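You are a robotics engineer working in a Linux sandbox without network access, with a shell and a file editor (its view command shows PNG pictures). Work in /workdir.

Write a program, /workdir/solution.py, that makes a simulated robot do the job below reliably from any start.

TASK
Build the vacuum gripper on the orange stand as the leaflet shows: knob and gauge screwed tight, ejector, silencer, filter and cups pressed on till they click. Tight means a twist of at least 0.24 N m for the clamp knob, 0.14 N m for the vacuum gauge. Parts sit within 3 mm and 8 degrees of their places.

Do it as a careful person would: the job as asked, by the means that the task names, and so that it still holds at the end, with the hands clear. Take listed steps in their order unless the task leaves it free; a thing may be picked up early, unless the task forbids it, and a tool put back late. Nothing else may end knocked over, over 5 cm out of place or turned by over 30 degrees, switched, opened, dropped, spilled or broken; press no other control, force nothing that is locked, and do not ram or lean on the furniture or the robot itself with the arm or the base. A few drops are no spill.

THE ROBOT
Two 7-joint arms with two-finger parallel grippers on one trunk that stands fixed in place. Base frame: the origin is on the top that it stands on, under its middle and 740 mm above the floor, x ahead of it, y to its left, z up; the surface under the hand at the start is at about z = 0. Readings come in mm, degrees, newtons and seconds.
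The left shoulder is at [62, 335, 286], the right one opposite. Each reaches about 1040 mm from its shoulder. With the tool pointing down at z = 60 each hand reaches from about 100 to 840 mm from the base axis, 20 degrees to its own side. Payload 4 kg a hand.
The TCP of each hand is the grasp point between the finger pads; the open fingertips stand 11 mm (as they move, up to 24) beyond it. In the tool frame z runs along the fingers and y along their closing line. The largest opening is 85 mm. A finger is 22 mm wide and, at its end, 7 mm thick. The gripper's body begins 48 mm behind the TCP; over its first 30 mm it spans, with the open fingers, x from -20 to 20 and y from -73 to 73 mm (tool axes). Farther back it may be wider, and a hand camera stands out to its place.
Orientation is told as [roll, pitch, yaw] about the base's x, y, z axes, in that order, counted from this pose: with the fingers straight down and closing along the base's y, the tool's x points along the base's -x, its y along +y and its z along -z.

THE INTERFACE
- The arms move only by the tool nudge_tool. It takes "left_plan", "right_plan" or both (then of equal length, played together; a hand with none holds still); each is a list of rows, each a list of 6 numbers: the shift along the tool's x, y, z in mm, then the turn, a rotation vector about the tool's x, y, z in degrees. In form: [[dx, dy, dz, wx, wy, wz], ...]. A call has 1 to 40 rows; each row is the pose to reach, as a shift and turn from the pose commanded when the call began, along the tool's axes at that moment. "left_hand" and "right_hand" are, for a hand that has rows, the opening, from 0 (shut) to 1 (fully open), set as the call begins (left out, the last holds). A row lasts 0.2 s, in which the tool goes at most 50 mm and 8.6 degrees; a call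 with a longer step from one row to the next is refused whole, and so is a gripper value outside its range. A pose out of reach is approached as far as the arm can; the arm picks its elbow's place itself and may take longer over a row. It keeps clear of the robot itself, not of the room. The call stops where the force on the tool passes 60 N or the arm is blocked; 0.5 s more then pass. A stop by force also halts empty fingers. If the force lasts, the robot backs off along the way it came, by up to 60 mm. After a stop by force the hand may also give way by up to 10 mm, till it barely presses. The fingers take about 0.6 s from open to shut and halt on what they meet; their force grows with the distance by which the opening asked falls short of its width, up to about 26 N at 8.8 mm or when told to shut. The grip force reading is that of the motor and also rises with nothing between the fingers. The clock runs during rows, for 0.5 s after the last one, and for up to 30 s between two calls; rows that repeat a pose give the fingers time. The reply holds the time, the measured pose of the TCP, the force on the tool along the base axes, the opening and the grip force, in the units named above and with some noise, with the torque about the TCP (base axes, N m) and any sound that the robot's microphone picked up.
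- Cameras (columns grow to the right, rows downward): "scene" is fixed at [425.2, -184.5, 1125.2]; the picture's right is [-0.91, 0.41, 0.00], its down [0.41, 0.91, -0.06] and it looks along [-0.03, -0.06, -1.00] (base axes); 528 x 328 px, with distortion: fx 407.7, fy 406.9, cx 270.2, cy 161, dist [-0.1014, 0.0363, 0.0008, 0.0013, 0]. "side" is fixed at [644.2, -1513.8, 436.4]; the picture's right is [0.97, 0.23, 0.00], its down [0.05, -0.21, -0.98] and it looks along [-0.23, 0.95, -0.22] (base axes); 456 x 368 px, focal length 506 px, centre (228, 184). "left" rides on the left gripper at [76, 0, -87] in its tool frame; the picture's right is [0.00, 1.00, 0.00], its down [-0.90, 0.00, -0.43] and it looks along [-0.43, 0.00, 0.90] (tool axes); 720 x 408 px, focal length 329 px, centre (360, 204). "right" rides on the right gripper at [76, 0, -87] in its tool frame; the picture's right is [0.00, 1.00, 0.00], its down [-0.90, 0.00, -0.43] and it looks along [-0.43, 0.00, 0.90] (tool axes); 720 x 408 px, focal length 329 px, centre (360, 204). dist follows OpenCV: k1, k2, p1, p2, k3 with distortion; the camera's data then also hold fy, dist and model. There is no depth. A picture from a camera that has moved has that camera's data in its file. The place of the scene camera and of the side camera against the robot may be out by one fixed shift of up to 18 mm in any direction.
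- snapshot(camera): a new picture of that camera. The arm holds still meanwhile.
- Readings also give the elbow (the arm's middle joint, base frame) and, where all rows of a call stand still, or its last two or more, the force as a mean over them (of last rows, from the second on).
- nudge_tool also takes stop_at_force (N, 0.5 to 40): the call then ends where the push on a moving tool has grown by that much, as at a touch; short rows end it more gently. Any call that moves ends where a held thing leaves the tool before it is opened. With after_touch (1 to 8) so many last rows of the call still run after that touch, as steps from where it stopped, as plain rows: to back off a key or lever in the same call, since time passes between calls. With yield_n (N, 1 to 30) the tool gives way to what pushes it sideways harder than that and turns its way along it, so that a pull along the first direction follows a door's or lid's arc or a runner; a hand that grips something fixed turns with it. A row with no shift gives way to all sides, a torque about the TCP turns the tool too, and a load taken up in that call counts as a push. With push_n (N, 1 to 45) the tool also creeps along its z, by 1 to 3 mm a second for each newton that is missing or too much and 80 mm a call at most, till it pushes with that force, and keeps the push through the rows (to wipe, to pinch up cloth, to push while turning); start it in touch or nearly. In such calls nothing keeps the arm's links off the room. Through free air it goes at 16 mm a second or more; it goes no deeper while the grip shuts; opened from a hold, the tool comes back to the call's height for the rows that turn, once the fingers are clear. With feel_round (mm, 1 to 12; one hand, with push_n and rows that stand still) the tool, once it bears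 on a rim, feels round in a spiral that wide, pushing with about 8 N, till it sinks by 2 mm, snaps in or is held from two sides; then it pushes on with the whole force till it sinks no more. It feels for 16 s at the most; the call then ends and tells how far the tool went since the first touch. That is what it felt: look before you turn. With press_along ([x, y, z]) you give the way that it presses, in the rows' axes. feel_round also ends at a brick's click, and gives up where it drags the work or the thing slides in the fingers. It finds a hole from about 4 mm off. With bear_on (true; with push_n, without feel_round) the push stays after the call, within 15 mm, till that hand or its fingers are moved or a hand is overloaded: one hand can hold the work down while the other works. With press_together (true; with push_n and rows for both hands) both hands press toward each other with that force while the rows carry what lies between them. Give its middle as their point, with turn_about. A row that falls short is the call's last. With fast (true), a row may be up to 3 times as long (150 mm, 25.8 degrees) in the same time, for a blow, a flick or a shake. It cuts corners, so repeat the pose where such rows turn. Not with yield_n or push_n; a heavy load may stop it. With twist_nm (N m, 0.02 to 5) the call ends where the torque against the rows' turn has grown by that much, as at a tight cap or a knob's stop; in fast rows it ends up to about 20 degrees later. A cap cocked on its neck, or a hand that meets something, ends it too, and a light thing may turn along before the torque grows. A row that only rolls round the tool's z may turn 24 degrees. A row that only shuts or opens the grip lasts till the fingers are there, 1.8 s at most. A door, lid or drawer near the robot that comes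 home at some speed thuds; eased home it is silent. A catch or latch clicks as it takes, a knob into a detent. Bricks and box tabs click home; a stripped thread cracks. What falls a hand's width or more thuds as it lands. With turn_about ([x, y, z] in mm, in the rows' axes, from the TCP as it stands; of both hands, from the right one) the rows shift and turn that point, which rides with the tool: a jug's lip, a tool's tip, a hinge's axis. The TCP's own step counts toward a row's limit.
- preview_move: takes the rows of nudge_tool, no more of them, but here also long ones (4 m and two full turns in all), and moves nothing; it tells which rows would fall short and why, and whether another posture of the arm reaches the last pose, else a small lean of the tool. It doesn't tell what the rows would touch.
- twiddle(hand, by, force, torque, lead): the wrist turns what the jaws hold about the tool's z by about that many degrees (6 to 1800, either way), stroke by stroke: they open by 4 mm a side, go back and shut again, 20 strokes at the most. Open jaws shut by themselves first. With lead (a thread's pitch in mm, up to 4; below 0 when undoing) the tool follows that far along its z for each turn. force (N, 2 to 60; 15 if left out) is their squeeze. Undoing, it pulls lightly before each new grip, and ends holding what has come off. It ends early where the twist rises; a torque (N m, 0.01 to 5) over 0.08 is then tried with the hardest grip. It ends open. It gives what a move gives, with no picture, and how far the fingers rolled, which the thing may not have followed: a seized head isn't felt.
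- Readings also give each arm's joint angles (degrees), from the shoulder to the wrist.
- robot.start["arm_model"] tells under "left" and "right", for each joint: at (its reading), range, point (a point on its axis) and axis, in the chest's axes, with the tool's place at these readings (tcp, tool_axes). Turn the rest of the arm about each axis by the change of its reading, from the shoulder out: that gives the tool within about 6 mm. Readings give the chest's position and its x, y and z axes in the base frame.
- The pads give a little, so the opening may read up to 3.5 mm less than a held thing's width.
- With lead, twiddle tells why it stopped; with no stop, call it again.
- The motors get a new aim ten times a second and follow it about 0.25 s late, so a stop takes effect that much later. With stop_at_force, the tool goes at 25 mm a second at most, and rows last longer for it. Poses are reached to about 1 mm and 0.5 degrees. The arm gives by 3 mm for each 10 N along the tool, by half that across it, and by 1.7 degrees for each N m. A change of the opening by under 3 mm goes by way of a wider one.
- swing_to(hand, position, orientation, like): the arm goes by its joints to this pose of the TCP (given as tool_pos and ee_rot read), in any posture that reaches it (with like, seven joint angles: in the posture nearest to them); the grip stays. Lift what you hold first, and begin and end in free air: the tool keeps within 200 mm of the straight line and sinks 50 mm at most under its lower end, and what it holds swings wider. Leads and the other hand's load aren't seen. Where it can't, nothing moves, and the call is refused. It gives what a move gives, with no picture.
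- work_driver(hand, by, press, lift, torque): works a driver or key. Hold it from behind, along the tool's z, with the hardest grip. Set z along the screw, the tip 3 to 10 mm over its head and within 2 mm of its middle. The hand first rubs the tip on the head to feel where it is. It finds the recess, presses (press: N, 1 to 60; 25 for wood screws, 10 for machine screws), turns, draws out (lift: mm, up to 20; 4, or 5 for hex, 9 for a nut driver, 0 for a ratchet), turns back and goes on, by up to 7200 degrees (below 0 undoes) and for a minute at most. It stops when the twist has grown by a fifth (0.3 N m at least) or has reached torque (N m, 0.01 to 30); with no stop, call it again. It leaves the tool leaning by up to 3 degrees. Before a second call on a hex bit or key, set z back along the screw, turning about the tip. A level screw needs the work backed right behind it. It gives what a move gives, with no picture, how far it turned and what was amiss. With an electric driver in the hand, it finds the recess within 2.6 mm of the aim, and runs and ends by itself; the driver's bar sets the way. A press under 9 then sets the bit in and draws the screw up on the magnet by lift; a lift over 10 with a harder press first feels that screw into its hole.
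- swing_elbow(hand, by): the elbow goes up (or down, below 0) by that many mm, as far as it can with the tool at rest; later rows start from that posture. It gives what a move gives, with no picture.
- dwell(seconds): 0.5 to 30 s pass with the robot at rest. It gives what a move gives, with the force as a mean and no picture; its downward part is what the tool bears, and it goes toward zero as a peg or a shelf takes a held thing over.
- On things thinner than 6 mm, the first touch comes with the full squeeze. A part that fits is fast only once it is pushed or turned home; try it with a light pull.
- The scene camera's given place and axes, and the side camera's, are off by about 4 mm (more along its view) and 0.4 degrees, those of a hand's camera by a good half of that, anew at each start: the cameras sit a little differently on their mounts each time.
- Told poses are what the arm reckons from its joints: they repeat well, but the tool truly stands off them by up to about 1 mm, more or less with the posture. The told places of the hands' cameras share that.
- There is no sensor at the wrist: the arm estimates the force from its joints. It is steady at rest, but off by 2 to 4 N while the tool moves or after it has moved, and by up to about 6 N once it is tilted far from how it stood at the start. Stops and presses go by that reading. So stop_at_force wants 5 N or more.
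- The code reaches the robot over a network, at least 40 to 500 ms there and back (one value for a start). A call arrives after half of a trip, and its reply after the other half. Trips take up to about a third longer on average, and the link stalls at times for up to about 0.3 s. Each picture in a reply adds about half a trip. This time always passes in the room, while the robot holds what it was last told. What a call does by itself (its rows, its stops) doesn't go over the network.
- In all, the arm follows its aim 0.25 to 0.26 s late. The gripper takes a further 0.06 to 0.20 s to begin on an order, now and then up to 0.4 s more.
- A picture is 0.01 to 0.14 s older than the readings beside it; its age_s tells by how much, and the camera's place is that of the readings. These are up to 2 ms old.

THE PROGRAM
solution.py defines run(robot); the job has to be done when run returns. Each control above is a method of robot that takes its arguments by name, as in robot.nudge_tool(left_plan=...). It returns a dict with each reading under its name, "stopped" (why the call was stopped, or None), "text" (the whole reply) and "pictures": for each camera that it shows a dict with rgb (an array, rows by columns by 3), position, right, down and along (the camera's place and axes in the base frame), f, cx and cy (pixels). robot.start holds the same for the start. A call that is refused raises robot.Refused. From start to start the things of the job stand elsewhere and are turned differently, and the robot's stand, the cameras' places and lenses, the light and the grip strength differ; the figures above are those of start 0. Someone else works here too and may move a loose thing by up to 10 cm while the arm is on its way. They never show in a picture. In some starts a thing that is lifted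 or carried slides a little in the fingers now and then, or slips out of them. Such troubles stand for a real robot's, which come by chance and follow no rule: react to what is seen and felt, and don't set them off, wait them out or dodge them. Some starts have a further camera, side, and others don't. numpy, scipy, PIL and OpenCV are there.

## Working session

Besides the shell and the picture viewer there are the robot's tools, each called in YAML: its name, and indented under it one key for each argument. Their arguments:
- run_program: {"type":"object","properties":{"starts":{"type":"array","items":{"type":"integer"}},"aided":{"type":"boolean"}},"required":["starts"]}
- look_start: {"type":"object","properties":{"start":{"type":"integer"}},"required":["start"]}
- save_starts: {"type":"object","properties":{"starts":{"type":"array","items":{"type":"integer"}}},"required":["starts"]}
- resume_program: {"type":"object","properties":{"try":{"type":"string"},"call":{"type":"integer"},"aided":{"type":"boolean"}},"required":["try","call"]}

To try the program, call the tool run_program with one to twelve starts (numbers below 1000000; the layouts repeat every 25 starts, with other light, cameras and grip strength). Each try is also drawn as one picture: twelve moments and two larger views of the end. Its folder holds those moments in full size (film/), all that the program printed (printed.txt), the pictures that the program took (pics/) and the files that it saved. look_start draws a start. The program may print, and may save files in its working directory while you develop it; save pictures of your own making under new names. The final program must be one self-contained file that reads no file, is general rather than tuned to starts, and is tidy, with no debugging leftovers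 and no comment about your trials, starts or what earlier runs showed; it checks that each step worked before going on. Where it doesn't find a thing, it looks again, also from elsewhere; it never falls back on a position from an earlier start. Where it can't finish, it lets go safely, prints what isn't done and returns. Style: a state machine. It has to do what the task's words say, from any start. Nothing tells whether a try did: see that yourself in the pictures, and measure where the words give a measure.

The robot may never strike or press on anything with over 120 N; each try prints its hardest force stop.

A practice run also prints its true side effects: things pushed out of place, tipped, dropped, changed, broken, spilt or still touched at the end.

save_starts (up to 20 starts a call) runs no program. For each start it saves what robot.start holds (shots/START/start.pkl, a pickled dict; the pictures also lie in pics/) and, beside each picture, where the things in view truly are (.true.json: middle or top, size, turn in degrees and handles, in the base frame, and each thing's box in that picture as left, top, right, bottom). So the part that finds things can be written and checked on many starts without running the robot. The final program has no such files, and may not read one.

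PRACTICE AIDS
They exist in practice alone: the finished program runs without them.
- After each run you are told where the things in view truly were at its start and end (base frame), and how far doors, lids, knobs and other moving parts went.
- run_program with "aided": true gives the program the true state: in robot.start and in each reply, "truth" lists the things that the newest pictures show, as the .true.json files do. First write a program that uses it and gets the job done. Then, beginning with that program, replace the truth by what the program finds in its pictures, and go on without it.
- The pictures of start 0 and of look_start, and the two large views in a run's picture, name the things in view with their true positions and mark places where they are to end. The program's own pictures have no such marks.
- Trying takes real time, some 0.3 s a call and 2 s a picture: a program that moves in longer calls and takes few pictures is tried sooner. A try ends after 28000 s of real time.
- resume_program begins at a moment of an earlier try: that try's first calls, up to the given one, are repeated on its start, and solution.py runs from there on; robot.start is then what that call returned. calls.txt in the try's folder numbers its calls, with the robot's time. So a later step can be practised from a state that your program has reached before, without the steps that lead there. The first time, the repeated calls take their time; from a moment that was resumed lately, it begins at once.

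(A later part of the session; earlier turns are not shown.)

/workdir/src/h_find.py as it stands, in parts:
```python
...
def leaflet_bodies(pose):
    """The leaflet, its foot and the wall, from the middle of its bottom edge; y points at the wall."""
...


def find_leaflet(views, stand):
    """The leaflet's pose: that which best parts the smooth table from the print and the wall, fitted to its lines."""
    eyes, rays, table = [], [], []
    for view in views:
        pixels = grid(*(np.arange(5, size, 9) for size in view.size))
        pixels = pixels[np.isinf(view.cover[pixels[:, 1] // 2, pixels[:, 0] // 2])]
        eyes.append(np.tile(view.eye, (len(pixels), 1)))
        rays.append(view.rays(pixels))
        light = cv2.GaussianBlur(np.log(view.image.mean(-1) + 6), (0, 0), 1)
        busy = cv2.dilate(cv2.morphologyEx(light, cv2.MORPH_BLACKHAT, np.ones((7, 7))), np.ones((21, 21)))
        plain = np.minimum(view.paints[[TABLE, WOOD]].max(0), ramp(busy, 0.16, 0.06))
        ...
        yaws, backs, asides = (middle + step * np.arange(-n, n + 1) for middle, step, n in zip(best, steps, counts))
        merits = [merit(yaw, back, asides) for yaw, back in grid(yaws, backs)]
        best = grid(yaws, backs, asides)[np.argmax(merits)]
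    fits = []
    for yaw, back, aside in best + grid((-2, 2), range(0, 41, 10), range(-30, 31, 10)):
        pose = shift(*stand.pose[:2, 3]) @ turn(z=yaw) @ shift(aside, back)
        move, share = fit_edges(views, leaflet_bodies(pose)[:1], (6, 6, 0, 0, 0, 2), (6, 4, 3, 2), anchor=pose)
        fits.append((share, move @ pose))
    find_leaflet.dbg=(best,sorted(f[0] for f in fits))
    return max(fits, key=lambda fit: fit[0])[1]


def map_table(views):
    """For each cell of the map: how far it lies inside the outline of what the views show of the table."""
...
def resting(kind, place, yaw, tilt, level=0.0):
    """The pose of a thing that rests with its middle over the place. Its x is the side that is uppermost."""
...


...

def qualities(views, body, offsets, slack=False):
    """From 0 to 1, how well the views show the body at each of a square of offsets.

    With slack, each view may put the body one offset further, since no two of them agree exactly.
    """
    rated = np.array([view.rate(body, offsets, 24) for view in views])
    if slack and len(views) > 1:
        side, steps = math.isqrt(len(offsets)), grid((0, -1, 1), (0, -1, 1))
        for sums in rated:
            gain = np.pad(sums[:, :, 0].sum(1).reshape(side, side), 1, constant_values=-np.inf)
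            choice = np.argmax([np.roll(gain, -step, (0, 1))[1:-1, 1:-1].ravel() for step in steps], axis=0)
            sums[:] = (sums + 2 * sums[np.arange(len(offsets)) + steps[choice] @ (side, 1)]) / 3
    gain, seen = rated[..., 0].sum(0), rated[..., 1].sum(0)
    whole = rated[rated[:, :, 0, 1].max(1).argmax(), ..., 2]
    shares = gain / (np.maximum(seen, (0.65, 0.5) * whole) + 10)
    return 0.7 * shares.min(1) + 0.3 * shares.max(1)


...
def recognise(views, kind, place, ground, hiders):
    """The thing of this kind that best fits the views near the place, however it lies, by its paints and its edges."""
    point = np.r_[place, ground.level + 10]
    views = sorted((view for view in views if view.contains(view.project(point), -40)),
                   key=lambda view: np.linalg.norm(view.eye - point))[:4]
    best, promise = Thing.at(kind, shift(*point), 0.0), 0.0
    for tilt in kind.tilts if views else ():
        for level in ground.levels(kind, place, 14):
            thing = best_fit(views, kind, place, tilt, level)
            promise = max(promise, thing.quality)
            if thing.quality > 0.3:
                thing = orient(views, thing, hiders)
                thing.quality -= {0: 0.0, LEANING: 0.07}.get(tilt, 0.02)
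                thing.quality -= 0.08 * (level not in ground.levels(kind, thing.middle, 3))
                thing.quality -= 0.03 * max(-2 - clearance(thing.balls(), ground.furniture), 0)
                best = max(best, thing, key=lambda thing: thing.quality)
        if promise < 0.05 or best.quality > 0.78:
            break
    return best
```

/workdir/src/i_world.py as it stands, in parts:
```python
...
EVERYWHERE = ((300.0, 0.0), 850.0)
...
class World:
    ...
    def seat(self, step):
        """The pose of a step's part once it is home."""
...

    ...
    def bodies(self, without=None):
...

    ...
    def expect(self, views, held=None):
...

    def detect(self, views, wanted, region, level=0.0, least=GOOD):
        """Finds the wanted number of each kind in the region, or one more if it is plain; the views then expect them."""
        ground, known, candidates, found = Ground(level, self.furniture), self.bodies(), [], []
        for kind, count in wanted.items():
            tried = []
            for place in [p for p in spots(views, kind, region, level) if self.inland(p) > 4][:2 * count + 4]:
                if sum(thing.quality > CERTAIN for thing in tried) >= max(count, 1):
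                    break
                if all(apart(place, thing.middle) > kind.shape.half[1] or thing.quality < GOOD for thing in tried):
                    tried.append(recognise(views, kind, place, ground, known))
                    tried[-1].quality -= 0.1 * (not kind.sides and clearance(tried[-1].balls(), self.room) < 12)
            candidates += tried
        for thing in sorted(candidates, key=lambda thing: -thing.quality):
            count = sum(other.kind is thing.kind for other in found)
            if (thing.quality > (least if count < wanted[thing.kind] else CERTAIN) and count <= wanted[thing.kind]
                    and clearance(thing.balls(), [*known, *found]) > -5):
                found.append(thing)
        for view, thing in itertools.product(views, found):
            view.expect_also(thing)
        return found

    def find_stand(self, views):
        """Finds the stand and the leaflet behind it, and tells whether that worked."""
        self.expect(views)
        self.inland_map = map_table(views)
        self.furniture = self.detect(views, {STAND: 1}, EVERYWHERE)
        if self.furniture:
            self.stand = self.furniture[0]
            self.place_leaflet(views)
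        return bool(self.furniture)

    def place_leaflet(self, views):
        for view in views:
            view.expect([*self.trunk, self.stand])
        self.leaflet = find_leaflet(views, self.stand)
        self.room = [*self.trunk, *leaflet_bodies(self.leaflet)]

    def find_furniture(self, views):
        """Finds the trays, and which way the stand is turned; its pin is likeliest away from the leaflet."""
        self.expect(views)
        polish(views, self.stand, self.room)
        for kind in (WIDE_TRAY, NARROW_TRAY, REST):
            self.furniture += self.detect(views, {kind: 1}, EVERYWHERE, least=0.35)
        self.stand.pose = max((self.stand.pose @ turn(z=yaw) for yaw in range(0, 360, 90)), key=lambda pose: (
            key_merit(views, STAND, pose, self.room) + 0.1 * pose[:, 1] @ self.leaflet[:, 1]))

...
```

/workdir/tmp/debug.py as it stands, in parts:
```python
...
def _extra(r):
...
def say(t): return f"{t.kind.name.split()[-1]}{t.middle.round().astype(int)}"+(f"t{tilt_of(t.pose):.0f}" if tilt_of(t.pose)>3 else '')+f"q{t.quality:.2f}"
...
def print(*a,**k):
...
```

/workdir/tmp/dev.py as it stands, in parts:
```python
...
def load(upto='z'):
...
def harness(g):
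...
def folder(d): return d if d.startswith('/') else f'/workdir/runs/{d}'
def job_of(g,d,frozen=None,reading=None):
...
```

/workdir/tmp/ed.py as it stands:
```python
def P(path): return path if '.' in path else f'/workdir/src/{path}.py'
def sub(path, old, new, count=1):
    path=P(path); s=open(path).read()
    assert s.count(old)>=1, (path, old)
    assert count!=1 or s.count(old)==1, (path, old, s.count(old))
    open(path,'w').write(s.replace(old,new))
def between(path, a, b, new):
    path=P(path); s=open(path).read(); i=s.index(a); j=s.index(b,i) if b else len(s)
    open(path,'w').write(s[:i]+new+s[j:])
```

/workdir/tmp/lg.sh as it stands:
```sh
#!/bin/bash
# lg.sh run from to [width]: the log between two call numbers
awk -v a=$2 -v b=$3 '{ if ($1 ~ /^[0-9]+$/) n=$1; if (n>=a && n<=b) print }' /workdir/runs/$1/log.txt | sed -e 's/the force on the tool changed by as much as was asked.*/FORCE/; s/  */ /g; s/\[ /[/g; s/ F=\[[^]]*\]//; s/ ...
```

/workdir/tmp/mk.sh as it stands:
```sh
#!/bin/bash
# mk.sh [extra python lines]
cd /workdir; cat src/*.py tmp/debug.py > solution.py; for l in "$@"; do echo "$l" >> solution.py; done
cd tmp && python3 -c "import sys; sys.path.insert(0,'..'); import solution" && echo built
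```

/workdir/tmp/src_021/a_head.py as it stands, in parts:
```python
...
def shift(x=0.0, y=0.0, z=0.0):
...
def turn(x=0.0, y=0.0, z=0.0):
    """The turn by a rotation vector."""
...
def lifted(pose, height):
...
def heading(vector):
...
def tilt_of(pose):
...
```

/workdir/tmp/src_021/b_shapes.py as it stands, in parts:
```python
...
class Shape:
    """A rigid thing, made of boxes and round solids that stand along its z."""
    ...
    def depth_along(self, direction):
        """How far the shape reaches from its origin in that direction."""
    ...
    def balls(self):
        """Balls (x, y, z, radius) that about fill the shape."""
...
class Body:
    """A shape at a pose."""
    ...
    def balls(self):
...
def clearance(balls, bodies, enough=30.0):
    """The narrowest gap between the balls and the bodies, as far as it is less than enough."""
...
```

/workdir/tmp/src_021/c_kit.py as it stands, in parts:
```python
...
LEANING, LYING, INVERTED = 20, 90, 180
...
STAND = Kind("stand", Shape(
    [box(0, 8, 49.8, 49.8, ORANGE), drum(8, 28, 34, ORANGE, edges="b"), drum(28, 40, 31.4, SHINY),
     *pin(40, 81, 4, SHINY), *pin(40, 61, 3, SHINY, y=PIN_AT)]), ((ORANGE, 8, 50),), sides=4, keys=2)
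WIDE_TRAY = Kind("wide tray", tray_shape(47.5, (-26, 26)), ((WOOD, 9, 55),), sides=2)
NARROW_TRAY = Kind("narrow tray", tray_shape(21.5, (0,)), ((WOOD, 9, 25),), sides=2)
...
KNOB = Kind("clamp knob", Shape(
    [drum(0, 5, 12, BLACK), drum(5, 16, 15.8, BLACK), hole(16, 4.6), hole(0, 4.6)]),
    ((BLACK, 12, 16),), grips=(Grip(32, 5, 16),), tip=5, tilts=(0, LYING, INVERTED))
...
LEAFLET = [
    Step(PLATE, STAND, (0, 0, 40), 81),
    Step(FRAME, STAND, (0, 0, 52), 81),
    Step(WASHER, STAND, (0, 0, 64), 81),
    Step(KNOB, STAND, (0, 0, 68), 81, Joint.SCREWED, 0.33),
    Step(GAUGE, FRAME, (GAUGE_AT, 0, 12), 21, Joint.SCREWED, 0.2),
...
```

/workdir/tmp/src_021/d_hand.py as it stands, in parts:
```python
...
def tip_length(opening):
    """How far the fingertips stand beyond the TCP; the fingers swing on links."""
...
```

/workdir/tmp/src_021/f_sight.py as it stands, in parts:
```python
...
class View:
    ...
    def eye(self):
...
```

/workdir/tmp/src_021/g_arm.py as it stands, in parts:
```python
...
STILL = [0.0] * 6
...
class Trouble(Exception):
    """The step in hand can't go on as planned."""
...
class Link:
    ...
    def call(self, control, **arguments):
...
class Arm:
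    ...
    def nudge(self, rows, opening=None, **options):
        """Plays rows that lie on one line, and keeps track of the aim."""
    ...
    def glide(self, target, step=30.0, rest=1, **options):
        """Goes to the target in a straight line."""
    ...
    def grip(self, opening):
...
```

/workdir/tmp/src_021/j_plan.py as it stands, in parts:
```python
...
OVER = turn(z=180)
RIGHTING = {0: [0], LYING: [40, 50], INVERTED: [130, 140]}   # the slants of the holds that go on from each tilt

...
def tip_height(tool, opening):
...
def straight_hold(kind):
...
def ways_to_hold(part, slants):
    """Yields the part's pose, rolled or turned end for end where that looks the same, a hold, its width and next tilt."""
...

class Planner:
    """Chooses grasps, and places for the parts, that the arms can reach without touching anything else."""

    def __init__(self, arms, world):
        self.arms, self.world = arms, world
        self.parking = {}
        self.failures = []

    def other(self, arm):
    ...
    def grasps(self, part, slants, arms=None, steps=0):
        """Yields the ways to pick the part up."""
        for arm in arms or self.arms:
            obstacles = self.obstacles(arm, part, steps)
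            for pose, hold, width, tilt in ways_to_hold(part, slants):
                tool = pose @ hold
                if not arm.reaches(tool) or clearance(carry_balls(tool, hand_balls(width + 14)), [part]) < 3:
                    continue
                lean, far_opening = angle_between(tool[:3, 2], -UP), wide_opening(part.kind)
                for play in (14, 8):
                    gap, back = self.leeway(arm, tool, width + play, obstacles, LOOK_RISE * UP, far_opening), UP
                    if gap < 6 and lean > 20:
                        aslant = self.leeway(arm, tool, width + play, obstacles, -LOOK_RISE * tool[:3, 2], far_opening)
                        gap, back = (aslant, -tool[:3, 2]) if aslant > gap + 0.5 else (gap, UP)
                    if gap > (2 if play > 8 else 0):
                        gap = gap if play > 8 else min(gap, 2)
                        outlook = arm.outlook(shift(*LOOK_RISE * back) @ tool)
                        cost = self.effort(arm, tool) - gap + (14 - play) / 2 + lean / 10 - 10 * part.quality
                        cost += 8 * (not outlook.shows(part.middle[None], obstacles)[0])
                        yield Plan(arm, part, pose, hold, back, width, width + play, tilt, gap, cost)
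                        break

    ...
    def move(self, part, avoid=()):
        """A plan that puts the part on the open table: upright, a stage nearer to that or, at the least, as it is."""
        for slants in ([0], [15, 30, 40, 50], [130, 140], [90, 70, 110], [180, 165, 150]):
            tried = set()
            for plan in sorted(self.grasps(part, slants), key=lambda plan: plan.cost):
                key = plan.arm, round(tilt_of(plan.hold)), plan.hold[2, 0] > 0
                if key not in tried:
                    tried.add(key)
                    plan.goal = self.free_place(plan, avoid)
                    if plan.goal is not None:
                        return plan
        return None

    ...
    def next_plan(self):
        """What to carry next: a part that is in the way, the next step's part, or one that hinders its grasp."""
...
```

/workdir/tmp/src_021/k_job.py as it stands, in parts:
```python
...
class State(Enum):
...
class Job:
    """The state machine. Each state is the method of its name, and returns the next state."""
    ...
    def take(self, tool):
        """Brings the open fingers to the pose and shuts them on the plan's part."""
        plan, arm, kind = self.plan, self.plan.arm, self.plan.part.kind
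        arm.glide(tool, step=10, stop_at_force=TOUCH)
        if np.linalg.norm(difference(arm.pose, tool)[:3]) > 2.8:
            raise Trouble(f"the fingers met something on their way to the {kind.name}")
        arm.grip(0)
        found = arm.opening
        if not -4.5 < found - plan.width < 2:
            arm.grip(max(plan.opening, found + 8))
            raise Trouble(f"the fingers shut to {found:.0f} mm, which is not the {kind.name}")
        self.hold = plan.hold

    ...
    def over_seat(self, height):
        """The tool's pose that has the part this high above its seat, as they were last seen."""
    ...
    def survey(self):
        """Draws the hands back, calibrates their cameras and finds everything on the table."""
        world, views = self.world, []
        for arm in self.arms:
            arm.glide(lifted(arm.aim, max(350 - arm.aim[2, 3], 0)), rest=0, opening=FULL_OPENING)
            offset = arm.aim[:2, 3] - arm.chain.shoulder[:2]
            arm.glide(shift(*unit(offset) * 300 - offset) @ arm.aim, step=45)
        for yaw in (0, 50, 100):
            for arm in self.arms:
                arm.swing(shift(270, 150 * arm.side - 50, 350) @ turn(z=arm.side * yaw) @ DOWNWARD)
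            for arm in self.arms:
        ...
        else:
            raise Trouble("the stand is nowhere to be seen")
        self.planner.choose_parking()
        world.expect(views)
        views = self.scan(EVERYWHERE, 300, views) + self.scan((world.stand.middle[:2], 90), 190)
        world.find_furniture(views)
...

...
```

```bash
cd /workdir/tmp && export OMP_NUM_THREADS=1; python3 - <<'E'
from ed import *
sub('h_find','''    find_leaflet.dbg=(best,sorted(f[0] for f in fits))
    return max(fits, key=lambda fit: fit[0])[1]
''','''    return max(fits, key=lambda fit: fit[0])
''')
sub('h_find','''    """The leaflet's pose: that which best parts the smooth table from the print and the wall, fitted to its lines."""
''','''    """The share of the leaflet's lines that the views show, and its pose.

    The fit to those lines starts round the pose that best parts the plain table from the print and the wall.
    """
''')
between('i_world','    def find_stand(','    def find_furniture(','''    def find_stand(self, views):
        """Finds the stand and the leaflet behind it, and tells whether the views show both well."""
        self.room, self.furniture = list(self.trunk), []
        self.expect(views)
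        self.inland_map = map_table(views)
        self.furniture = self.detect(views, {STAND: 1}, EVERYWHERE)
        if not self.furniture:
            return False
        self.stand = self.furniture[0]
        share, self.leaflet = find_leaflet(views, self.stand)
        self.room += leaflet_bodies(self.leaflet)
        return share > 0.5

''')
sub('k_job','''                break
        else:
            raise Trouble("the stand is nowhere to be seen")
''','''                break
        if not world.furniture:
            raise Trouble("the stand is nowhere to be seen")
''')
# pegs
sub('h_find','''def qualities(views''','''def overlap(thing, bodies):
    """How far the thing would reach into the bodies. The trays' pegs don't count, since a part may stand over one."""
    trays = (WIDE_TRAY.shape, NARROW_TRAY.shape)
    return -clearance(thing.balls(), [Body(Shape(body.shape.solids[:1]), body.pose) if body.shape in trays else body
                                      for body in bodies])


def qualities(views''')
sub('h_find',"0.03 * max(-2 - clearance(thing.balls(), ground.furniture), 0)","0.03 * max(overlap(thing, ground.furniture) - 2, 0)")
sub('i_world',"and clearance(thing.balls(), [*known, *found]) > -5):","and overlap(thing, [*known, *found]) < 5):")
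# endwise
sub('j_plan','''RIGHTING = {''','''ENDWISE = None     # in place of slants: a lying part is taken by its two ends
RIGHTING = {''')
sub('j_plan','''class Planner:''','''def endwise_holds(part):
    """Yields the like for a lying part that is taken by its two ends, with the hand leaning to either side."""
    kind, length = part.kind, part.shape.height
    level = part.pose[2, 3] - part.shape.depth_along(-part.pose[2, :3])
    pose = resting(kind, part.middle, heading(part.pose[:, 1]) - 90, LYING, level)
    radius = pose[2, 3] - level
    for roll in (0, 15, -15, 30, -30, 45, -45) if 45 < tilt_of(part.pose) < 135 else ():
        depth = min(radius / 2, (radius - 1.5 - 11 * abs(math.sin(math.radians(roll)))) / math.cos(math.radians(roll)))
        hold = shift(tip_length(length) - depth, 0, length / 2) @ turn(y=-90) @ turn(z=90)
        for side in (hold, hold @ OVER) if depth > -1 else ():
            yield pose @ turn(z=roll), side, length, LYING


class Planner:''')
sub('j_plan',"in ways_to_hold(part, slants):\n                tool","in endwise_holds(part) if slants is ENDWISE else ways_to_hold(part, slants):\n                tool")
sub('j_plan',"[90, 70, 110], [180, 165, 150]):","[90, 70, 110], [180, 165, 150], ENDWISE):")
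E
cat > t_next.py <<'E'
from dev import *
exec(load('k')); g=globals(); harness(g); np.set_printoptions(suppress=True,precision=1,linewidth=200)
d=sys.argv[1]; job=job_of(g,d,pickle.load(open(folder(d)+'/'+sys.argv[2]+'.pkl','rb'))['job']); t=time.time(); p=job.planner.next_plan()
print(p and (p.arm.name,say(p.part),'lean',round(180-tilt_of(p.grasp)),p.width,p.opening,round(p.gap,1),p.goal[:3,3],p.tilt,tip_height(p.grasp,p.opening)),time.time()-t)
E
python3 t_next.py 022_start415 s0489_choose; python3 t_miss.py 022_start419 360 -523 23 "suction cup" 88 102 | tail -1; python3 rep.py 022 2>&1 | cut -c1-260 | head -70
```

```text
('right', 'cup[ 504 -411   12]t75q0.68', 'lean', 0, 27, 41, 10.5, array([ 539.2, -450.2,   16.1]), 90, np.float64(8.702469746566845)) 0.8169200420379639
cup[ 360 -523   22]q0.81 -6.950160708187843 {9}
022_start415 clicks 6 twiddle --T-T moves 4 shares .96/0.3 .91/0.0 .98/-0.2 .68/-1.2 .72/-0.1 .90/-0.7 .73/-0.3 .82/0.3 .91/-0.8 .78/-1.4 .82/-1.1 .85/-1.0 .95/-0.5 .95/-0.9 .91/-1.1
     86 grasp: the fingers shut to 0 mm, which is not the clamp knob
     173 SLID gripper frame [ 0.3 0. -4.5 -0. -0. 0. ]
     409 carry: the right arm didn't get there: stopped (right hand): the 
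022_start416 clicks 7 twiddle --T-T moves 7 shares .91/-0.4 .88/0.1 .95/-1.3 .73/-1.1 .59/0.4 .79/-0.7 .75/0.8 .73/-0.1 .80/-2.0 .81/-1.6 .80/-2.7 .76/-0.8 .92/0.0 .94/-0.7 .92/-0.8 .92/-0.2
     85 carry: the washer has slipped out of the fingers
     131 SLID washer [-4. -0. 1.7 0. 9.8 0. ]
     256 SLID ejector [ 3.6 0. -1.8 -0. -4.3 -0. ]
     301 feel  is now the measured one
022_start417 clicks 7 twiddle --T-T moves 8 shares .95/0.0 .92/0.1 .82/-0.3 .74/-1.0 .69/-0.6 .83/-0.9 .81/-0.1 .76/-0.1 .84/-2.1 .77/0.7 .82/-0.8 .82/-1.9 .89/-0.0 .96/-0.4 .90/1.4 .86/1.0 .92/0.4 .88/-0.1 .93/0.0
     77 carry: the suction cup has slipped out of the fingers
     417 SLID stem sleeve [ 2.7 0. -4. -0. -1.5 -0. ]
     420 SLID stem sleeve [ 2.8 0.1 -4.1 -0. -1.5 0. ]
     535 feel  is now the measured one
     546 PRINT The suction cup isn't home yet.
022_start418 clicks 7 twiddle --T-T moves 7 shares .94/0.2 .89/0.0 .97/-1.3 .80/-1.0 .82/-0.5 .84/-0.8 .80/0.2 .76/0.6 .83/-0.7 .78/-0.3 .84/-1.0 .80/-2.5 .97/0.4 .96/0.4 .85/0.1 .96/0.1
     127 approach: the adapter plate isn't as it was
     250 SLID vacuum gauge [-0.4 -0.1 -2.7 -0. -1.4 0. ]
     274 SLID ejector [ 4. 0. -2.8 0. -4.5 -0. ]
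022_start419 clicks 6 twiddle --T-T moves 3 shares .93/0.5 .91/0.0 .92/-0.1 .76/-1.1 .69/-1.2 .80/-0.8 .79/0.2 .80/-0.0 .82/-0.7 .81/-0.3 .80/-1.6 .85/-2.1 .94/0.4 .95/-0.3 .85/-0.1
     140 grasp: the fingers shut to 0 mm, which is not the washer
022_start420 clicks 7 twiddle --T-T moves 2 shares .95/0.2 .91/0.0 .80/2.2 .81/0.5 .71/0.9 .74/0.8 .78/-1.1 .66/-0.9 .84/0.7 .72/-0.4 .90/1.4 .97/0.6 .90/0.3 .79/0.8 .78/0.7 .82/-0.6 .81/-0.6 .81/-1.6 .80/-1.6 .92/0.0 .92/0.7 .91/0.6 .95/0.3
     53 SLID stem sleeve [ 0.7 0.1 2.9 0. -1. -0. ]
     70 carry: the adapter plate has slipped out of the fingers
     156 feel  is now the measured one
     168 PRINT The clamp knob isn't home yet.
     205 PRINT The vacuum gauge isn't home yet.
     240 PRINT The ejector isn't home yet.
     408 feel  is now the measured one
022_start421 clicks 7 twiddle --T-T moves 3 shares .94/-0.3 .90/0.1 .89/-0.2 .74/-2.0 .69/-0.9 .89/-0.4 .64/-0.0 .71/0.1 .79/-1.3 .77/-0.7 .73/-2.8 .77/-1.7 .89/0.1 .93/-0.8 .82/-0.4 .96/-1.0
     47 approach: the suction cup isn't as it was
     104 carry: REFUSED
     105 carry: REFUSED
     164 grasp: the fingers shut to 0 mm, which is not the washer
     224 grasp: the fingers shut to 0 mm, which is not the vacuum gauge
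     363 heard thud | stopped (left hand): the held thing left t
     363 carry: the left arm didn't get there: stopped (left hand): the he
022_start422 clicks 7 twiddle --T-T moves 4 shares .93/-0.9 .89/0.1 .82/-0.7 .76/-2.1 .71/-0.1 .84/-0.3 .79/0.4 .75/-0.9 .79/-1.9 .82/-1.9 .84/-1.5 .79/-1.4 .94/0.1 .84/-1.5 .84/-1.2 .87/-1.6
     197 grasp: the fingers shut to 0 mm, which is not the washer
022_start423 clicks 7 twiddle --T-T moves 9 shares .98/-0.4 .88/0.0 1.00/-0.9 .78/-1.1 .84/0.5 .87/-0.7 .63/0.5 .71/-0.4 .80/-1.9 .82/-0.7 .73/-2.8 .82/-1.2 .94/-0.9 .97/-1.0 .88/-1.0 .91/-0.1
     145 carry: the gripper frame has slipped out of the fingers
     259 heard thud | stopped (right hand): the held thing left 
     259 carry: the right arm didn't get there: stopped (right hand): the 
     289 carry: REFUSED
     312 SLID ejector [ 8.1 -0.1 -7. 0. -11.4 0. ]
     439 carry: the left arm didn't get there: stopped (left hand): the he
     488 SLID stem sleeve [ 3.8 -0.1 -0.5 0. -9.4 -0. ]
     545 feel  is now the measured one
022_start441 clicks 2 twiddle --T-T moves 10 shares .95/-0.5 .92/0.1 1.00/-0.7 .82/-2.4 .74/-0.6 .85/-1.1 .80/0.4
     250 set_down: the left hand fell short of its pose
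     267 grasp: the fingers met something on their way to the silencer
     310 set_down: the right hand fell short of its pose
     321 set_down: the air filter isn't as it was
     355 grasp: the fingers met something on their way to the air filter
     370 grasp: the fingers met something on their way to the air filter
     387 grasp: the fingers met something on their way to the air filter
     402 grasp: the fingers met something on their way to the air filter
     418 grasp: the fingers met something on their way to the air filter
     435 grasp: the fingers met something on their way to the air filter
     467 grasp: the fingers met something on their way to the air filter
     483 grasp: the fingers met something on their way to the air filter
     500 grasp: the fingers met something on their way to the air filter
     515 grasp: the fingers met something on their way to the air filter
     531 grasp: the fingers met something on their way to the air filter
022_start443 clicks 7 twiddle --T-T moves 6 shares .87/-0.1 .92/0.0 .98/-1.3 .78/-1.5 .63/-0.1 .91/-0.8 .74/0.3 .77/-0.3 .83/-0.2 .81/-0.6 .80/-2.1 .83/-1.3 .95/-0.2 .95/-0.7 .87/-1.0 .96/-0.3
     305 SLID stem sleeve [ 3.1 0.1 -2. -0. -0.9 -0. ]
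     308 SLID stem sleeve [ 3.1 0.1 -2.4 0. -0.4 -0. ]
     418 heard thud, thud | stopped (left hand): the held thing 
     418 carry: the suction cup has slipped out of the fingers
022_start444 clicks 6 twiddle --T-T moves 3 shares .99/-0.1 .95/0.1 .80/0.7 .78/-0.7 .79/-1.1 .84/-0.6 .73/-0.0 .85/0.7 .82/-0.5 .81/-0.0 .78/-2.2 .84/-0.5 .92/0.7 .96/0.8 .92/-0.0
```

```bash
cd /workdir/tmp && ./lg.sh 022_start420 150 178 330 | grep -v "^== \(choose\|approach\)"; ./lg.sh 022_start420 194 215 330 | grep  "twidd\|measure\|height\|PRINT"; ./lg.sh 022_start420 232 248 300| grep  "stop_at\|measure\|height\|PRINT"
```

```text
 150 swing r p=[391. -175.2 158.4] r=[0.2 0.1 105.5] w=31.6 [26. 19. 1. 114. -0. 47. -99.] 
 151 nudge r p=[391.1 -174.5 118.6] r=[0.2 0. 105.5] w=31.6 
== align (step 3, call 151)
 152 picture 35 right align
 153 nudge r p=[391.7 -175.2 114.1] r=[0.2 0. 105.5] w=31.6 
 hold [0.7 0. -0.3 -0. -0.1 -0. ] seat [391.4 -174.5 68.1] -44.5
== insert (step 3, call 153)
 154 nudge r {'stop_at_force': 8} p=[391.9 -174.8 108.7] r=[0.2 0. 105.5] w=31.6 stopped in row 4 (right hand): FORCE
 155 picture 36 right insert
 156 nudge r {'push_n': 11, 'feel_round': 4} p=[390.9 -174.7 103.8] r=[-0.3 -0.6 105.7] w=31.2 the right tool went since the first touch: [-0.9, -0.1, -4.7] | stopped in row 3 (right hand): it sank and bears again, or is held from two sides; the commanded pose is now the measured one
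 157 nudge r {'stop_at_force': 8} p=[390.9 -174.7 103.7] r=[-0.2 -0.6 105.7] w=31.2 stopped in row 3 (right hand): FORCE
 height 6.926674286597617 clicked False
== screw (step 3, call 157)
 158 nudge r {'right_hand': 0.51} p=[390.9 -174.7 103.7] r=[-0.3 -0.6 105.7] w=43.2 
 159 nudge r p=[390.9 -174.7 103.7] r=[-0.3 -0.6 105.7] w=43.2 
 160 twidd r {'by': 1080, 'force': 15, 'torque': 0.33, 'lead': 1.25} p=[389.5 -173.9 97.7] r=[-0.2 -0.5 -14.7] w=46.8 fingers rolled: 840 | strokes: 6
 161 twidd r {'by': 1080, 'force': 15, 'torque': 0.33, 'lead': 1.25} p=[389.1 -173.8 93.1] r=[-0.5 0.1 -15.3] w=45.6 fingers rolled: 720 | strokes: 5
== verify (step 3, call 161)
 162 nudge r p=[389. -173.7 137.6] r=[-0.6 0.2 -15.3] w=45.6 
 163 nudge r {'right_hand': 0.66} p=[388.9 -173.8 137.5] r=[-0.4 -0.3 -15.3] w=56.8 
 164 picture 37 right verify
 measure clamp knob share 0.81 height 0.5
 165 swing r p=[390.8 -174.6 152. ] r=[0. -0.1 35.6] w=56.8 [27. 20. 2. 115. -1. 45. -168.] 
 166 picture 38 right verify
 measure clamp knob share 0.71 height 0.9
 167 swing r p=[391.3 -174.6 152.1] r=[-0.1 -0.1 175.4] w=56.8 [25. 20. -0. 115. -0. 46. -29.] 
 168 picture 39 right verify
 measure clamp knob share 0.74 height 0.8
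== retake (step 3, call 168)
 PRINT The clamp knob isn't home yet.
 169 swing r p=[389.8 -174.2 146.2] r=[-0.1 -0.1 105.8] w=56.8 [26. 20. 1. 116. -0. 44. -99.] 
 170 nudge r p=[389.7 -174.2 146.1] r=[-0.1 -0.1 105.8] w=56.8 
 171 nudge r {'right_hand': 0.51} p=[389.7 -174.2 146.2] r=[-0.1 -0.1 105.8] w=43.6 
 172 nudge r {'stop_at_force': 8} p=[390.2 -173.8 96.4] r=[-0.1 -0.2 105.8] w=43.6 
 173 nudge r {'right_hand': 0} p=[390.6 -173.7 96.7] r=[-0.2 -0.2 105.3] w=30.8 
== insert (step 3, call 173)
 174 nudge r {'stop_at_force': 8} p=[390.6 -173.7 96.7] r=[-0.2 -0.2 105.3] w=30.8 
 height 0.5466059572089534 clicked False
== screw (step 3, call 174)
 175 nudge r {'right_hand': 0.51} p=[390.6 -173.7 96.7] r=[-0.2 -0.2 105.3] w=43.6 
 176 nudge r p=[390.6 -173.7 96.7] r=[-0.2 -0.2 105.3] w=43.6 
 177 twidd r {'by': 1080, 'force': 15, 'torque': 0.33, 'lead': 1.25} p=[390.1 -174. 91.5] r=[0.3 0.7 92.3] w=46.8 fingers rolled: 596 | strokes: 6 | stopped: the twist at the wrist rose to the torque asked for
== verify (step 3, call 177)
 178 nudge r p=[390.8 -174.4 137.8] r=[0.2 0.8 92.3] w=46.8 
 height 2.853619659018662 clicked False
 198 twidd r {'by': 1080, 'force': 15, 'torque': 0.2, 'lead': 1.25} p=[431.5 -214.4 93.8] r=[0.1 0.3 5.3] w=49.2 fingers rolled: 1030 | strokes: 6
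 measure vacuum gauge share 0.66 height -0.9
 measure vacuum gauge share 0.84 height 0.7
 PRINT The vacuum gauge isn't home yet.
 height 0.8017777908548567 clicked False
 214 twidd r {'by': 1080, 'force': 15, 'torque': 0.2, 'lead': 1.25} p=[431.8 -214.7 100.6] r=[0.1 0.2 -36.5] w=47.2 fingers rolled: 31 | strokes: 2 | stopped: the twist at the wrist rose to the torque asked for
 232 nudge r {'stop_at_force': 8} p=[358. -140.8 100.9] r=[-0.1 0.2 -44.7] w=21.6 stopped in row 6 (right hand): FORCE
 height 5.7145298172057295 clicked False
 233 nudge r {'stop_at_force': 8} p=[357.9 -140.8 100.8] r=[0.1 0. -44.7] w=21.6 stopped in row 3 (right hand): FORCE
 234 nudge r {'stop_at_force': 8} p=[358. -141. 100.7] r=[0.1 0. -44.7] w=21.6 stopped in row 3 (right hand): FORCE
 measure ejector share 0.90 height 1.4
 measure ejector share 0.97 height 0.6
 PRINT The ejector isn't home yet.
 244 nudge r {'stop_at_force': 8} p=[358.8 -140.8 95.8] r=[0.2 0.1 -44.5] w=32.4 
 246 nudge r {'stop_at_force': 8} p=[357.8 -141.3 94.8] r=[0.4 0.1 -44.5] w=21.6 heard: snap | stopped in row 2 (right hand): FORCE
 height -0.6703338946902306 clicked True
```

```bash
cd /workdir && tmp/mk.sh "RESUME=('022_start415','s0460_choose')" && grep -n "^ *46[01] \|^460\|^461" runs/022_start415/calls.txt | cut -c1-200
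```

```text
built
460:460 1252.8 s snapshot
461:461 1255.8 s nudge_tool
```

resume_program:
  try: "022_start415"
  call: 460
  aided: true

```text
start 415: the program ran to its end; ended at 1424 s after 92 calls; force stops 0; side effects: none; picture: runs/023_start415/film.png
truly, at the start (base frame, mm): adapter plate middle [329.0, -51.0, 6.0], turned 138.0 degrees; gripper frame middle [182.0, 123.0, 29.0], turned -126.0 degrees; washer middle [287.0, -290.0, 15.0], turned -58.0 degrees; stem sleeve middle [497.0, 228.0, 18.0], turned -27.0 degrees; stem sleeve middle [436.0, 303.0, 18.0], turned -109.0 degrees; stem sleeve middle [355.0, -302.0, 18.0], turned -116.0 degrees; stem sleeve middle [413.0, 184.0, 27.0], turned 54.0 degrees; clamp knob middle [312.0, -125.0, 8.0], turned -13.0 degrees; vacuum gauge middle [508.0, -421.0, 14.0], turned 6.0 degrees; ejector middle [432.0, -91.0, 17.0], turned -157.0 degrees; silencer middle [207.0, -168.0, 12.0], turned 31.0 degrees; air filter middle [225.0, -226.0, 16.0], turned 49.0 degrees; suction cup middle [434.0, -400.0, 23.0], turned 7.0 degrees; suction cup middle [443.0, -284.0, 14.0], turned -20.0 degrees; suction cup middle [452.0, -230.0, 14.0], turned -87.0 degrees; suction cup middle [254.0, -378.0, 14.0], turned 16.0 degrees
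truly, at the end (base frame, mm): adapter plate middle [352.0, -200.0, 46.0], turned -90.0 degrees; gripper frame middle [352.0, -200.0, 81.0], turned -90.0 degrees; washer middle [353.0, -200.0, 66.0], turned -29.0 degrees; stem sleeve middle [400.0, -288.0, 82.0], turned -117.0 degrees; stem sleeve middle [401.0, -113.0, 82.0], turned 37.0 degrees; stem sleeve middle [304.0, -287.0, 82.0], turned 18.0 degrees; stem sleeve middle [304.0, -112.0, 82.0], turned 36.0 degrees; clamp knob middle [352.0, -200.0, 76.0], turned -11.0 degrees; vacuum gauge middle [352.0, -258.0, 78.0], turned 175.0 degrees; ejector middle [353.0, -154.0, 81.0], turned -156.0 degrees; silencer middle [353.0, -154.0, 102.0], turned 31.0 degrees; air filter middle [353.0, -112.0, 80.0], turned 48.0 degrees; suction cup middle [304.0, -288.0, 114.0], turned 67.0 degrees; suction cup middle [305.0, -112.0, 114.0], turned -104.0 degrees; suction cup middle [401.0, -112.0, 114.0], turned 63.0 degrees; suction cup middle [400.0, -288.0, 114.0], turned -74.0 degrees
grasp: the fingers shut to 29 mm, which is not the suction cup
grasp: the fingers shut to 29 mm, which is not the suction cup
The suction cup is on.
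The vacuum gripper is built.
```

```bash
cd /workdir/tmp && ./lg.sh 023_start415 460 560 170 | grep "plan\|TROUBLE\|PRINT\|_hand': 0}\|picture\|== " | head -70
```

```text
 464 picture 1 right approach
== choose (step 15, call 464)
 plan right cup[503 -411 12]t75q0.79 slant 90 open 41 gap 10 -> [539.3 -450.2 16.1] cpu 0.5
== grasp (step 15, call 464)
 467 nudge r {'right_hand': 0} p=[502.5 -411. 30.6] r=[0. 0. 46.7] w=29.4 
 TROUBLE the fingers shut to 29 mm, which is not the suction cup
 PRINT grasp: the fingers shut to 29 mm, which is not the suction cup
== recover (step 15, call 468)
== choose (step 15, call 469)
== search (step 15, call 469)
 472 picture 2 right search
 474 picture 3 right search
 476 picture 4 right search
 478 picture 5 right search
== choose (step 15, call 478)
 plan right cup[502 -411 12]t75q0.77 slant 90 open 41 gap 10 -> [539.1 -450.1 16.1] cpu 0.4
== approach (step 15, call 478)
 482 picture 6 right approach
== choose (step 15, call 482)
 plan right cup[503 -411 11]t75q0.80 slant 90 open 41 gap 10 -> [539.2 -450.2 16.1] cpu 0.5
== grasp (step 15, call 482)
 485 nudge r {'right_hand': 0} p=[499.8 -413.6 30.4] r=[0. -14.9 46.7] w=29.4 
 TROUBLE the fingers shut to 29 mm, which is not the suction cup
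 PRINT grasp: the fingers shut to 29 mm, which is not the suction cup
== recover (step 15, call 486)
== choose (step 15, call 487)
== search (step 15, call 487)
 490 picture 7 right search
 492 picture 8 right search
 494 picture 9 right search
 496 picture 10 right search
== choose (step 15, call 496)
 plan right cup[502 -411 12]t75q0.74 slant 90 open 41 gap 10 -> [538.9 -449.8 16.1] cpu 0.5
== approach (step 15, call 496)
 500 picture 11 right approach
== choose (step 15, call 500)
 plan right cup[503 -411 12]t75q0.74 slant 90 open 41 gap 10 -> [539. -449.9 16.1] cpu 0.5
== grasp (step 15, call 500)
 503 nudge r {'right_hand': 0} p=[497.4 -416.7 28.5] r=[0.1 -29.8 48.1] w=28.8 
== carry (step 15, call 504)
== set_down (step 15, call 507)
 508 picture 12 right set_down
 514 picture 13 right set_down
== choose (step 15, call 514)
 plan right cup[530 -458 13]t75q0.74 slant 50 open 46 gap 10 -> [530. -480. 0.1] cpu 0.7
== approach (step 15, call 514)
 517 picture 14 right approach
== choose (step 15, call 517)
 plan right cup[529 -458 12]t75q0.79 slant 50 open 46 gap 10 -> [530. -480. 0.] cpu 0.6
== grasp (step 15, call 517)
 520 nudge r {'right_hand': 0} p=[517.9 -470.4 26.3] r=[-0.2 -24.9 48.7] w=30.7 
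== carry (step 15, call 521)
== set_down (step 15, call 525)
 526 picture 15 right set_down
 532 picture 16 right set_down
== choose (step 15, call 532)
 plan right cup[533 -476 13]q0.90 slant 0 open 46 gap 10 -> step cpu 0.1
== approach (step 15, call 532)
 536 picture 17 right approach
== choose (step 15, call 536)
 plan right cup[533 -476 13]q0.94 slant 0 open 46 gap 10 -> step cpu 0.1
== grasp (step 15, call 536)
 539 nudge r {'right_hand': 0} p=[533.8 -476.3 30.9] r=[0. 0.1 78.8] w=30.4 
== carry (step 15, call 540)
== align (step 15, call 544)
 545 picture 18 right align
== insert (step 15, call 546)
== press (step 15, call 547)
== verify (step 15, call 548)
 551 picture 19 right verify
```

```bash
cd /workdir/tmp && python3 - <<'E'
from ed import *
sub('k_job',"if not -4.5 < found - plan.width < 2:","if not -4.5 < found - plan.width < 3.5:")
E
grep -n "twidd\|== verify" ../runs/022_start412/log.txt 2>/dev/null | head -3; grep "twidd\|== verify" ../runs/021_start412/log.txt | cut -c1-250 | head -12
cat > x_torque.py <<'E'
def _exp(self):
    arm=self.plan.arm; arm.aim=arm.pose; w=self.world
    tz=lambda:self.link.reading[f'{arm.name}_wrist_torque'][2]
    def test(name,torques):
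        arm.grip(0); arm.nudge([STILL]*4); out=[round(tz(),3)]
        for i in range(16):
            arm.nudge([[0,0,0,0,0,-0.5]]*3); out.append(round(tz(),3))
        print(name,'undo',out)
        arm.grip(44)
        for t in torques:
            r=self.link.call('twiddle',hand=arm.name,by=240,force=15,torque=t,lead=1.25); z=arm.aim[2,3]; arm.aim=arm.pose
            print(name,t,_extra(r)); arm.glide(lifted(arm.aim,z-arm.aim[2,3]))
            if 'crack' in r['text']: break
    arm.glide(self.over_seat(0)[:,:]@np.eye(4) if False else lifted(arm.aim,self.over_seat(0)[2,3]-arm.aim[2,3]))
    test('gauge',(0.2,0.25,0.3,0.35,0.42,0.5,0.6))
    arm.glide(lifted(arm.aim,50),step=10); arm.grip(44)
    old=w.seat(LEAFLET[4]); new=w.seat(LEAFLET[3]); d=new[:3,3]-old[:3,3]
    arm.glide(shift(d[0],d[1],0)@arm.aim)
    z=(new@straight_hold(KNOB))[2,3]
    t=w.seat(LEAFLET[1]); want=heading(t[:,0]); now=heading(arm.aim[:,0]); dd=(want-now+90)%180-90
    arm.glide(arm.aim@turn(z=-dd))
    arm.glide(lifted(arm.aim,z-arm.aim[2,3]),step=10,stop_at_force=8)
    test('knob',(0.33,0.4,0.5,0.6,0.7,0.85,1.0))
    arm.glide(lifted(arm.aim,60),step=10)
    return State.FINISH
Job.verify=_exp
E
```

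```text
== verify (step 0, call 101, real 378)
== verify (step 1, call 125, real 445)
== verify (step 2, call 143, real 477)
== verify (step 2, call 179, real 555)
 214 t=646/58.9 twidd l {'by': 1080, 'force': 15, 'torque': 0.33, 'lead': 1.25} p=[ 351.9 -100.3   98.8] r=[  0.4   0.  -75. ] F=[-0.5  0.9 -1.9] w=47.3  fingers rolled: 990.0 | strokes: 6
 215 t=706/57.3 twidd l {'by': 1080, 'force': 15, 'torque': 0.33, 'lead': 1.25} p=[352.  -99.9  96.7] r=[ -0.3  -0.1 -75.1] F=[-0.7  1.4 -0.2] w=47.3  fingers rolled: 720.0 | strokes: 5
 216 t=759/51.2 twidd l {'by': 1080, 'force': 15, 'torque': 0.33, 'lead': 1.25} p=[352.1 -99.6  95.4] r=[-0.1  0.8 59. ] F=[-1.   0.5 -1.5] w=47.3  fingers rolled: 450.0 | strokes: 5 | stopped: the twist at the wrist rose to the torque asked for
== verify (step 3, call 216, real 778)
 239 t=870/73.6 twidd r {'by': 1080, 'force': 15, 'torque': 0.2, 'lead': 1.25} p=[ 351.6 -158.5   99.1] r=[  0.5  -0.1 -20.5] F=[-0.4 -2.2 -1.4] w=48.0  fingers rolled: 1010.0 | strokes: 6
 240 t=894/24.4 twidd r {'by': 1080, 'force': 15, 'torque': 0.2, 'lead': 1.25} p=[ 351.8 -158.6   98.9] r=[-0.2 -0.2 85.7] F=[-2.2 -1.6 -0.4] w=47.5  fingers rolled: 71.0 | strokes: 3 | stopped: the twist at the wrist rose to the torque asked for
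== verify (step 4, call 240, real 912)
== verify (step 5, call 263, real 947)
```

```bash
cd /workdir && tmp/mk.sh "RESUME=('021_start412','s0240_verify')" "$(cat tmp/x_torque.py)"
```

```text
built
```

resume_program:
  try: "021_start412"
  call: 240
  aided: true

```text
start 412: the program ran to its end; ended at 1146 s after 74 calls; force stops 0; side effects: none; picture: runs/024_start412/film.png
truly, at the start (base frame, mm): adapter plate middle [386.0, 67.0, 6.0], turned -19.0 degrees; gripper frame middle [155.0, 145.0, 29.0], turned 177.0 degrees; washer middle [247.0, -207.0, 15.0], turned -107.0 degrees; stem sleeve middle [371.0, 181.0, 27.0], turned 179.0 degrees; stem sleeve middle [448.0, -145.0, 18.0], turned -136.0 degrees; stem sleeve middle [267.0, 7.0, 18.0], turned -89.0 degrees; stem sleeve middle [451.0, 359.0, 18.0], turned 143.0 degrees; clamp knob middle [193.0, -342.0, 8.0], turned 171.0 degrees; vacuum gauge middle [485.0, -549.0, 14.0], turned -149.0 degrees; ejector middle [389.0, -291.0, 26.0], turned -27.0 degrees; silencer middle [116.0, -406.0, 12.0], turned -128.0 degrees; air filter middle [566.0, -397.0, 16.0], turned -8.0 degrees; suction cup middle [318.0, -539.0, 14.0], turned 97.0 degrees; suction cup middle [405.0, -29.0, 14.0], turned 35.0 degrees; suction cup middle [289.0, -362.0, 14.0], turned 167.0 degrees; suction cup middle [518.0, -307.0, 14.0], turned -46.0 degrees
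truly, at the end (base frame, mm): adapter plate middle [353.0, -100.0, 46.0], turned -90.0 degrees; gripper frame middle [352.0, -100.0, 81.0], turned -90.0 degrees; washer middle [352.0, -100.0, 66.0], turned -105.0 degrees; stem sleeve middle [371.0, 181.0, 27.0], turned 179.0 degrees; stem sleeve middle [448.0, -145.0, 18.0], turned -136.0 degrees; stem sleeve middle [267.0, 7.0, 18.0], turned -89.0 degrees; stem sleeve middle [451.0, 359.0, 18.0], turned 143.0 degrees; clamp knob middle [352.0, -100.0, 76.0], turned 137.0 degrees; vacuum gauge middle [352.0, -158.0, 78.0], turned 15.0 degrees; ejector middle [389.0, -291.0, 26.0], turned -27.0 degrees; silencer middle [116.0, -406.0, 12.0], turned -128.0 degrees; air filter middle [566.0, -397.0, 16.0], turned -8.0 degrees; suction cup middle [318.0, -539.0, 14.0], turned 97.0 degrees; suction cup middle [444.0, 73.0, 14.0], turned -49.0 degrees; suction cup middle [289.0, -362.0, 14.0], turned 167.0 degrees; suction cup middle [518.0, -307.0, 14.0], turned -46.0 degrees
gauge undo [0.03, -0.19, -0.25, -0.36, -0.32, -0.38, -0.4, -0.22, -0.24, -0.21, -0.15, -0.19, -0.2, -0.17, -0.24, -0.2, -0.14]
gauge 0.2 fingers rolled: 2.0 | strokes: 2 | stopped: the twist at the wrist rose to the torque asked for
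gauge 0.25 fingers rolled: 0.0 | strokes: 2 | stopped: the twist at the wrist rose to the torque asked for
gauge 0.3 fingers rolled: 0.0 | strokes: 2 | stopped: the twist at the wrist rose to the torque asked for
gauge 0.35 fingers rolled: 0.0 | strokes: 2 | stopped: the twist at the wrist rose to the torque asked for
gauge 0.42 fingers rolled: 1.0 | strokes: 2 | stopped: the twist at the wrist rose to the torque asked for
gauge 0.5 fingers rolled: 21.0 | strokes: 2 | stopped: the twist at the wrist rose to the torque asked for
gauge 0.6 fingers rolled: 240.0 | strokes: 2
knob undo [0.06, 0.07, 0.01, 0.04, -0.18, -0.32, -0.28, -0.33, -0.23, -0.26, -0.29, -0.18, -0.2, -0.11, -0.33, -0.32, -0.06]
knob 0.33 fingers rolled: 41.0 | strokes: 1 | stopped: the grip shut on nothing
knob 0.4 fingers rolled: 35.0 | strokes: 2 | stopped: it turns too hard, or the strokes slip, at about 0.19 N m
knob 0.5 fingers rolled: 0.0 | strokes: 0 | stopped: the jaws are shut, and hold nothing
knob 0.6 fingers rolled: 0.0 | strokes: 0 | stopped: the jaws are shut, and hold nothing
knob 0.7 fingers rolled: 0.0 | strokes: 0 | stopped: the jaws are shut, and hold nothing
knob 0.85 fingers rolled: 0.0 | strokes: 0 | stopped: the jaws are shut, and hold nothing
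knob 1.0 fingers rolled: 0.0 | strokes: 0 | stopped: the jaws are shut, and hold nothing
Not done: vacuum gauge, ejector, silencer, air filter, stem sleeve, stem sleeve, stem sleeve, stem sleeve, suction cup, suction cup, suction cup, suction cup.
```

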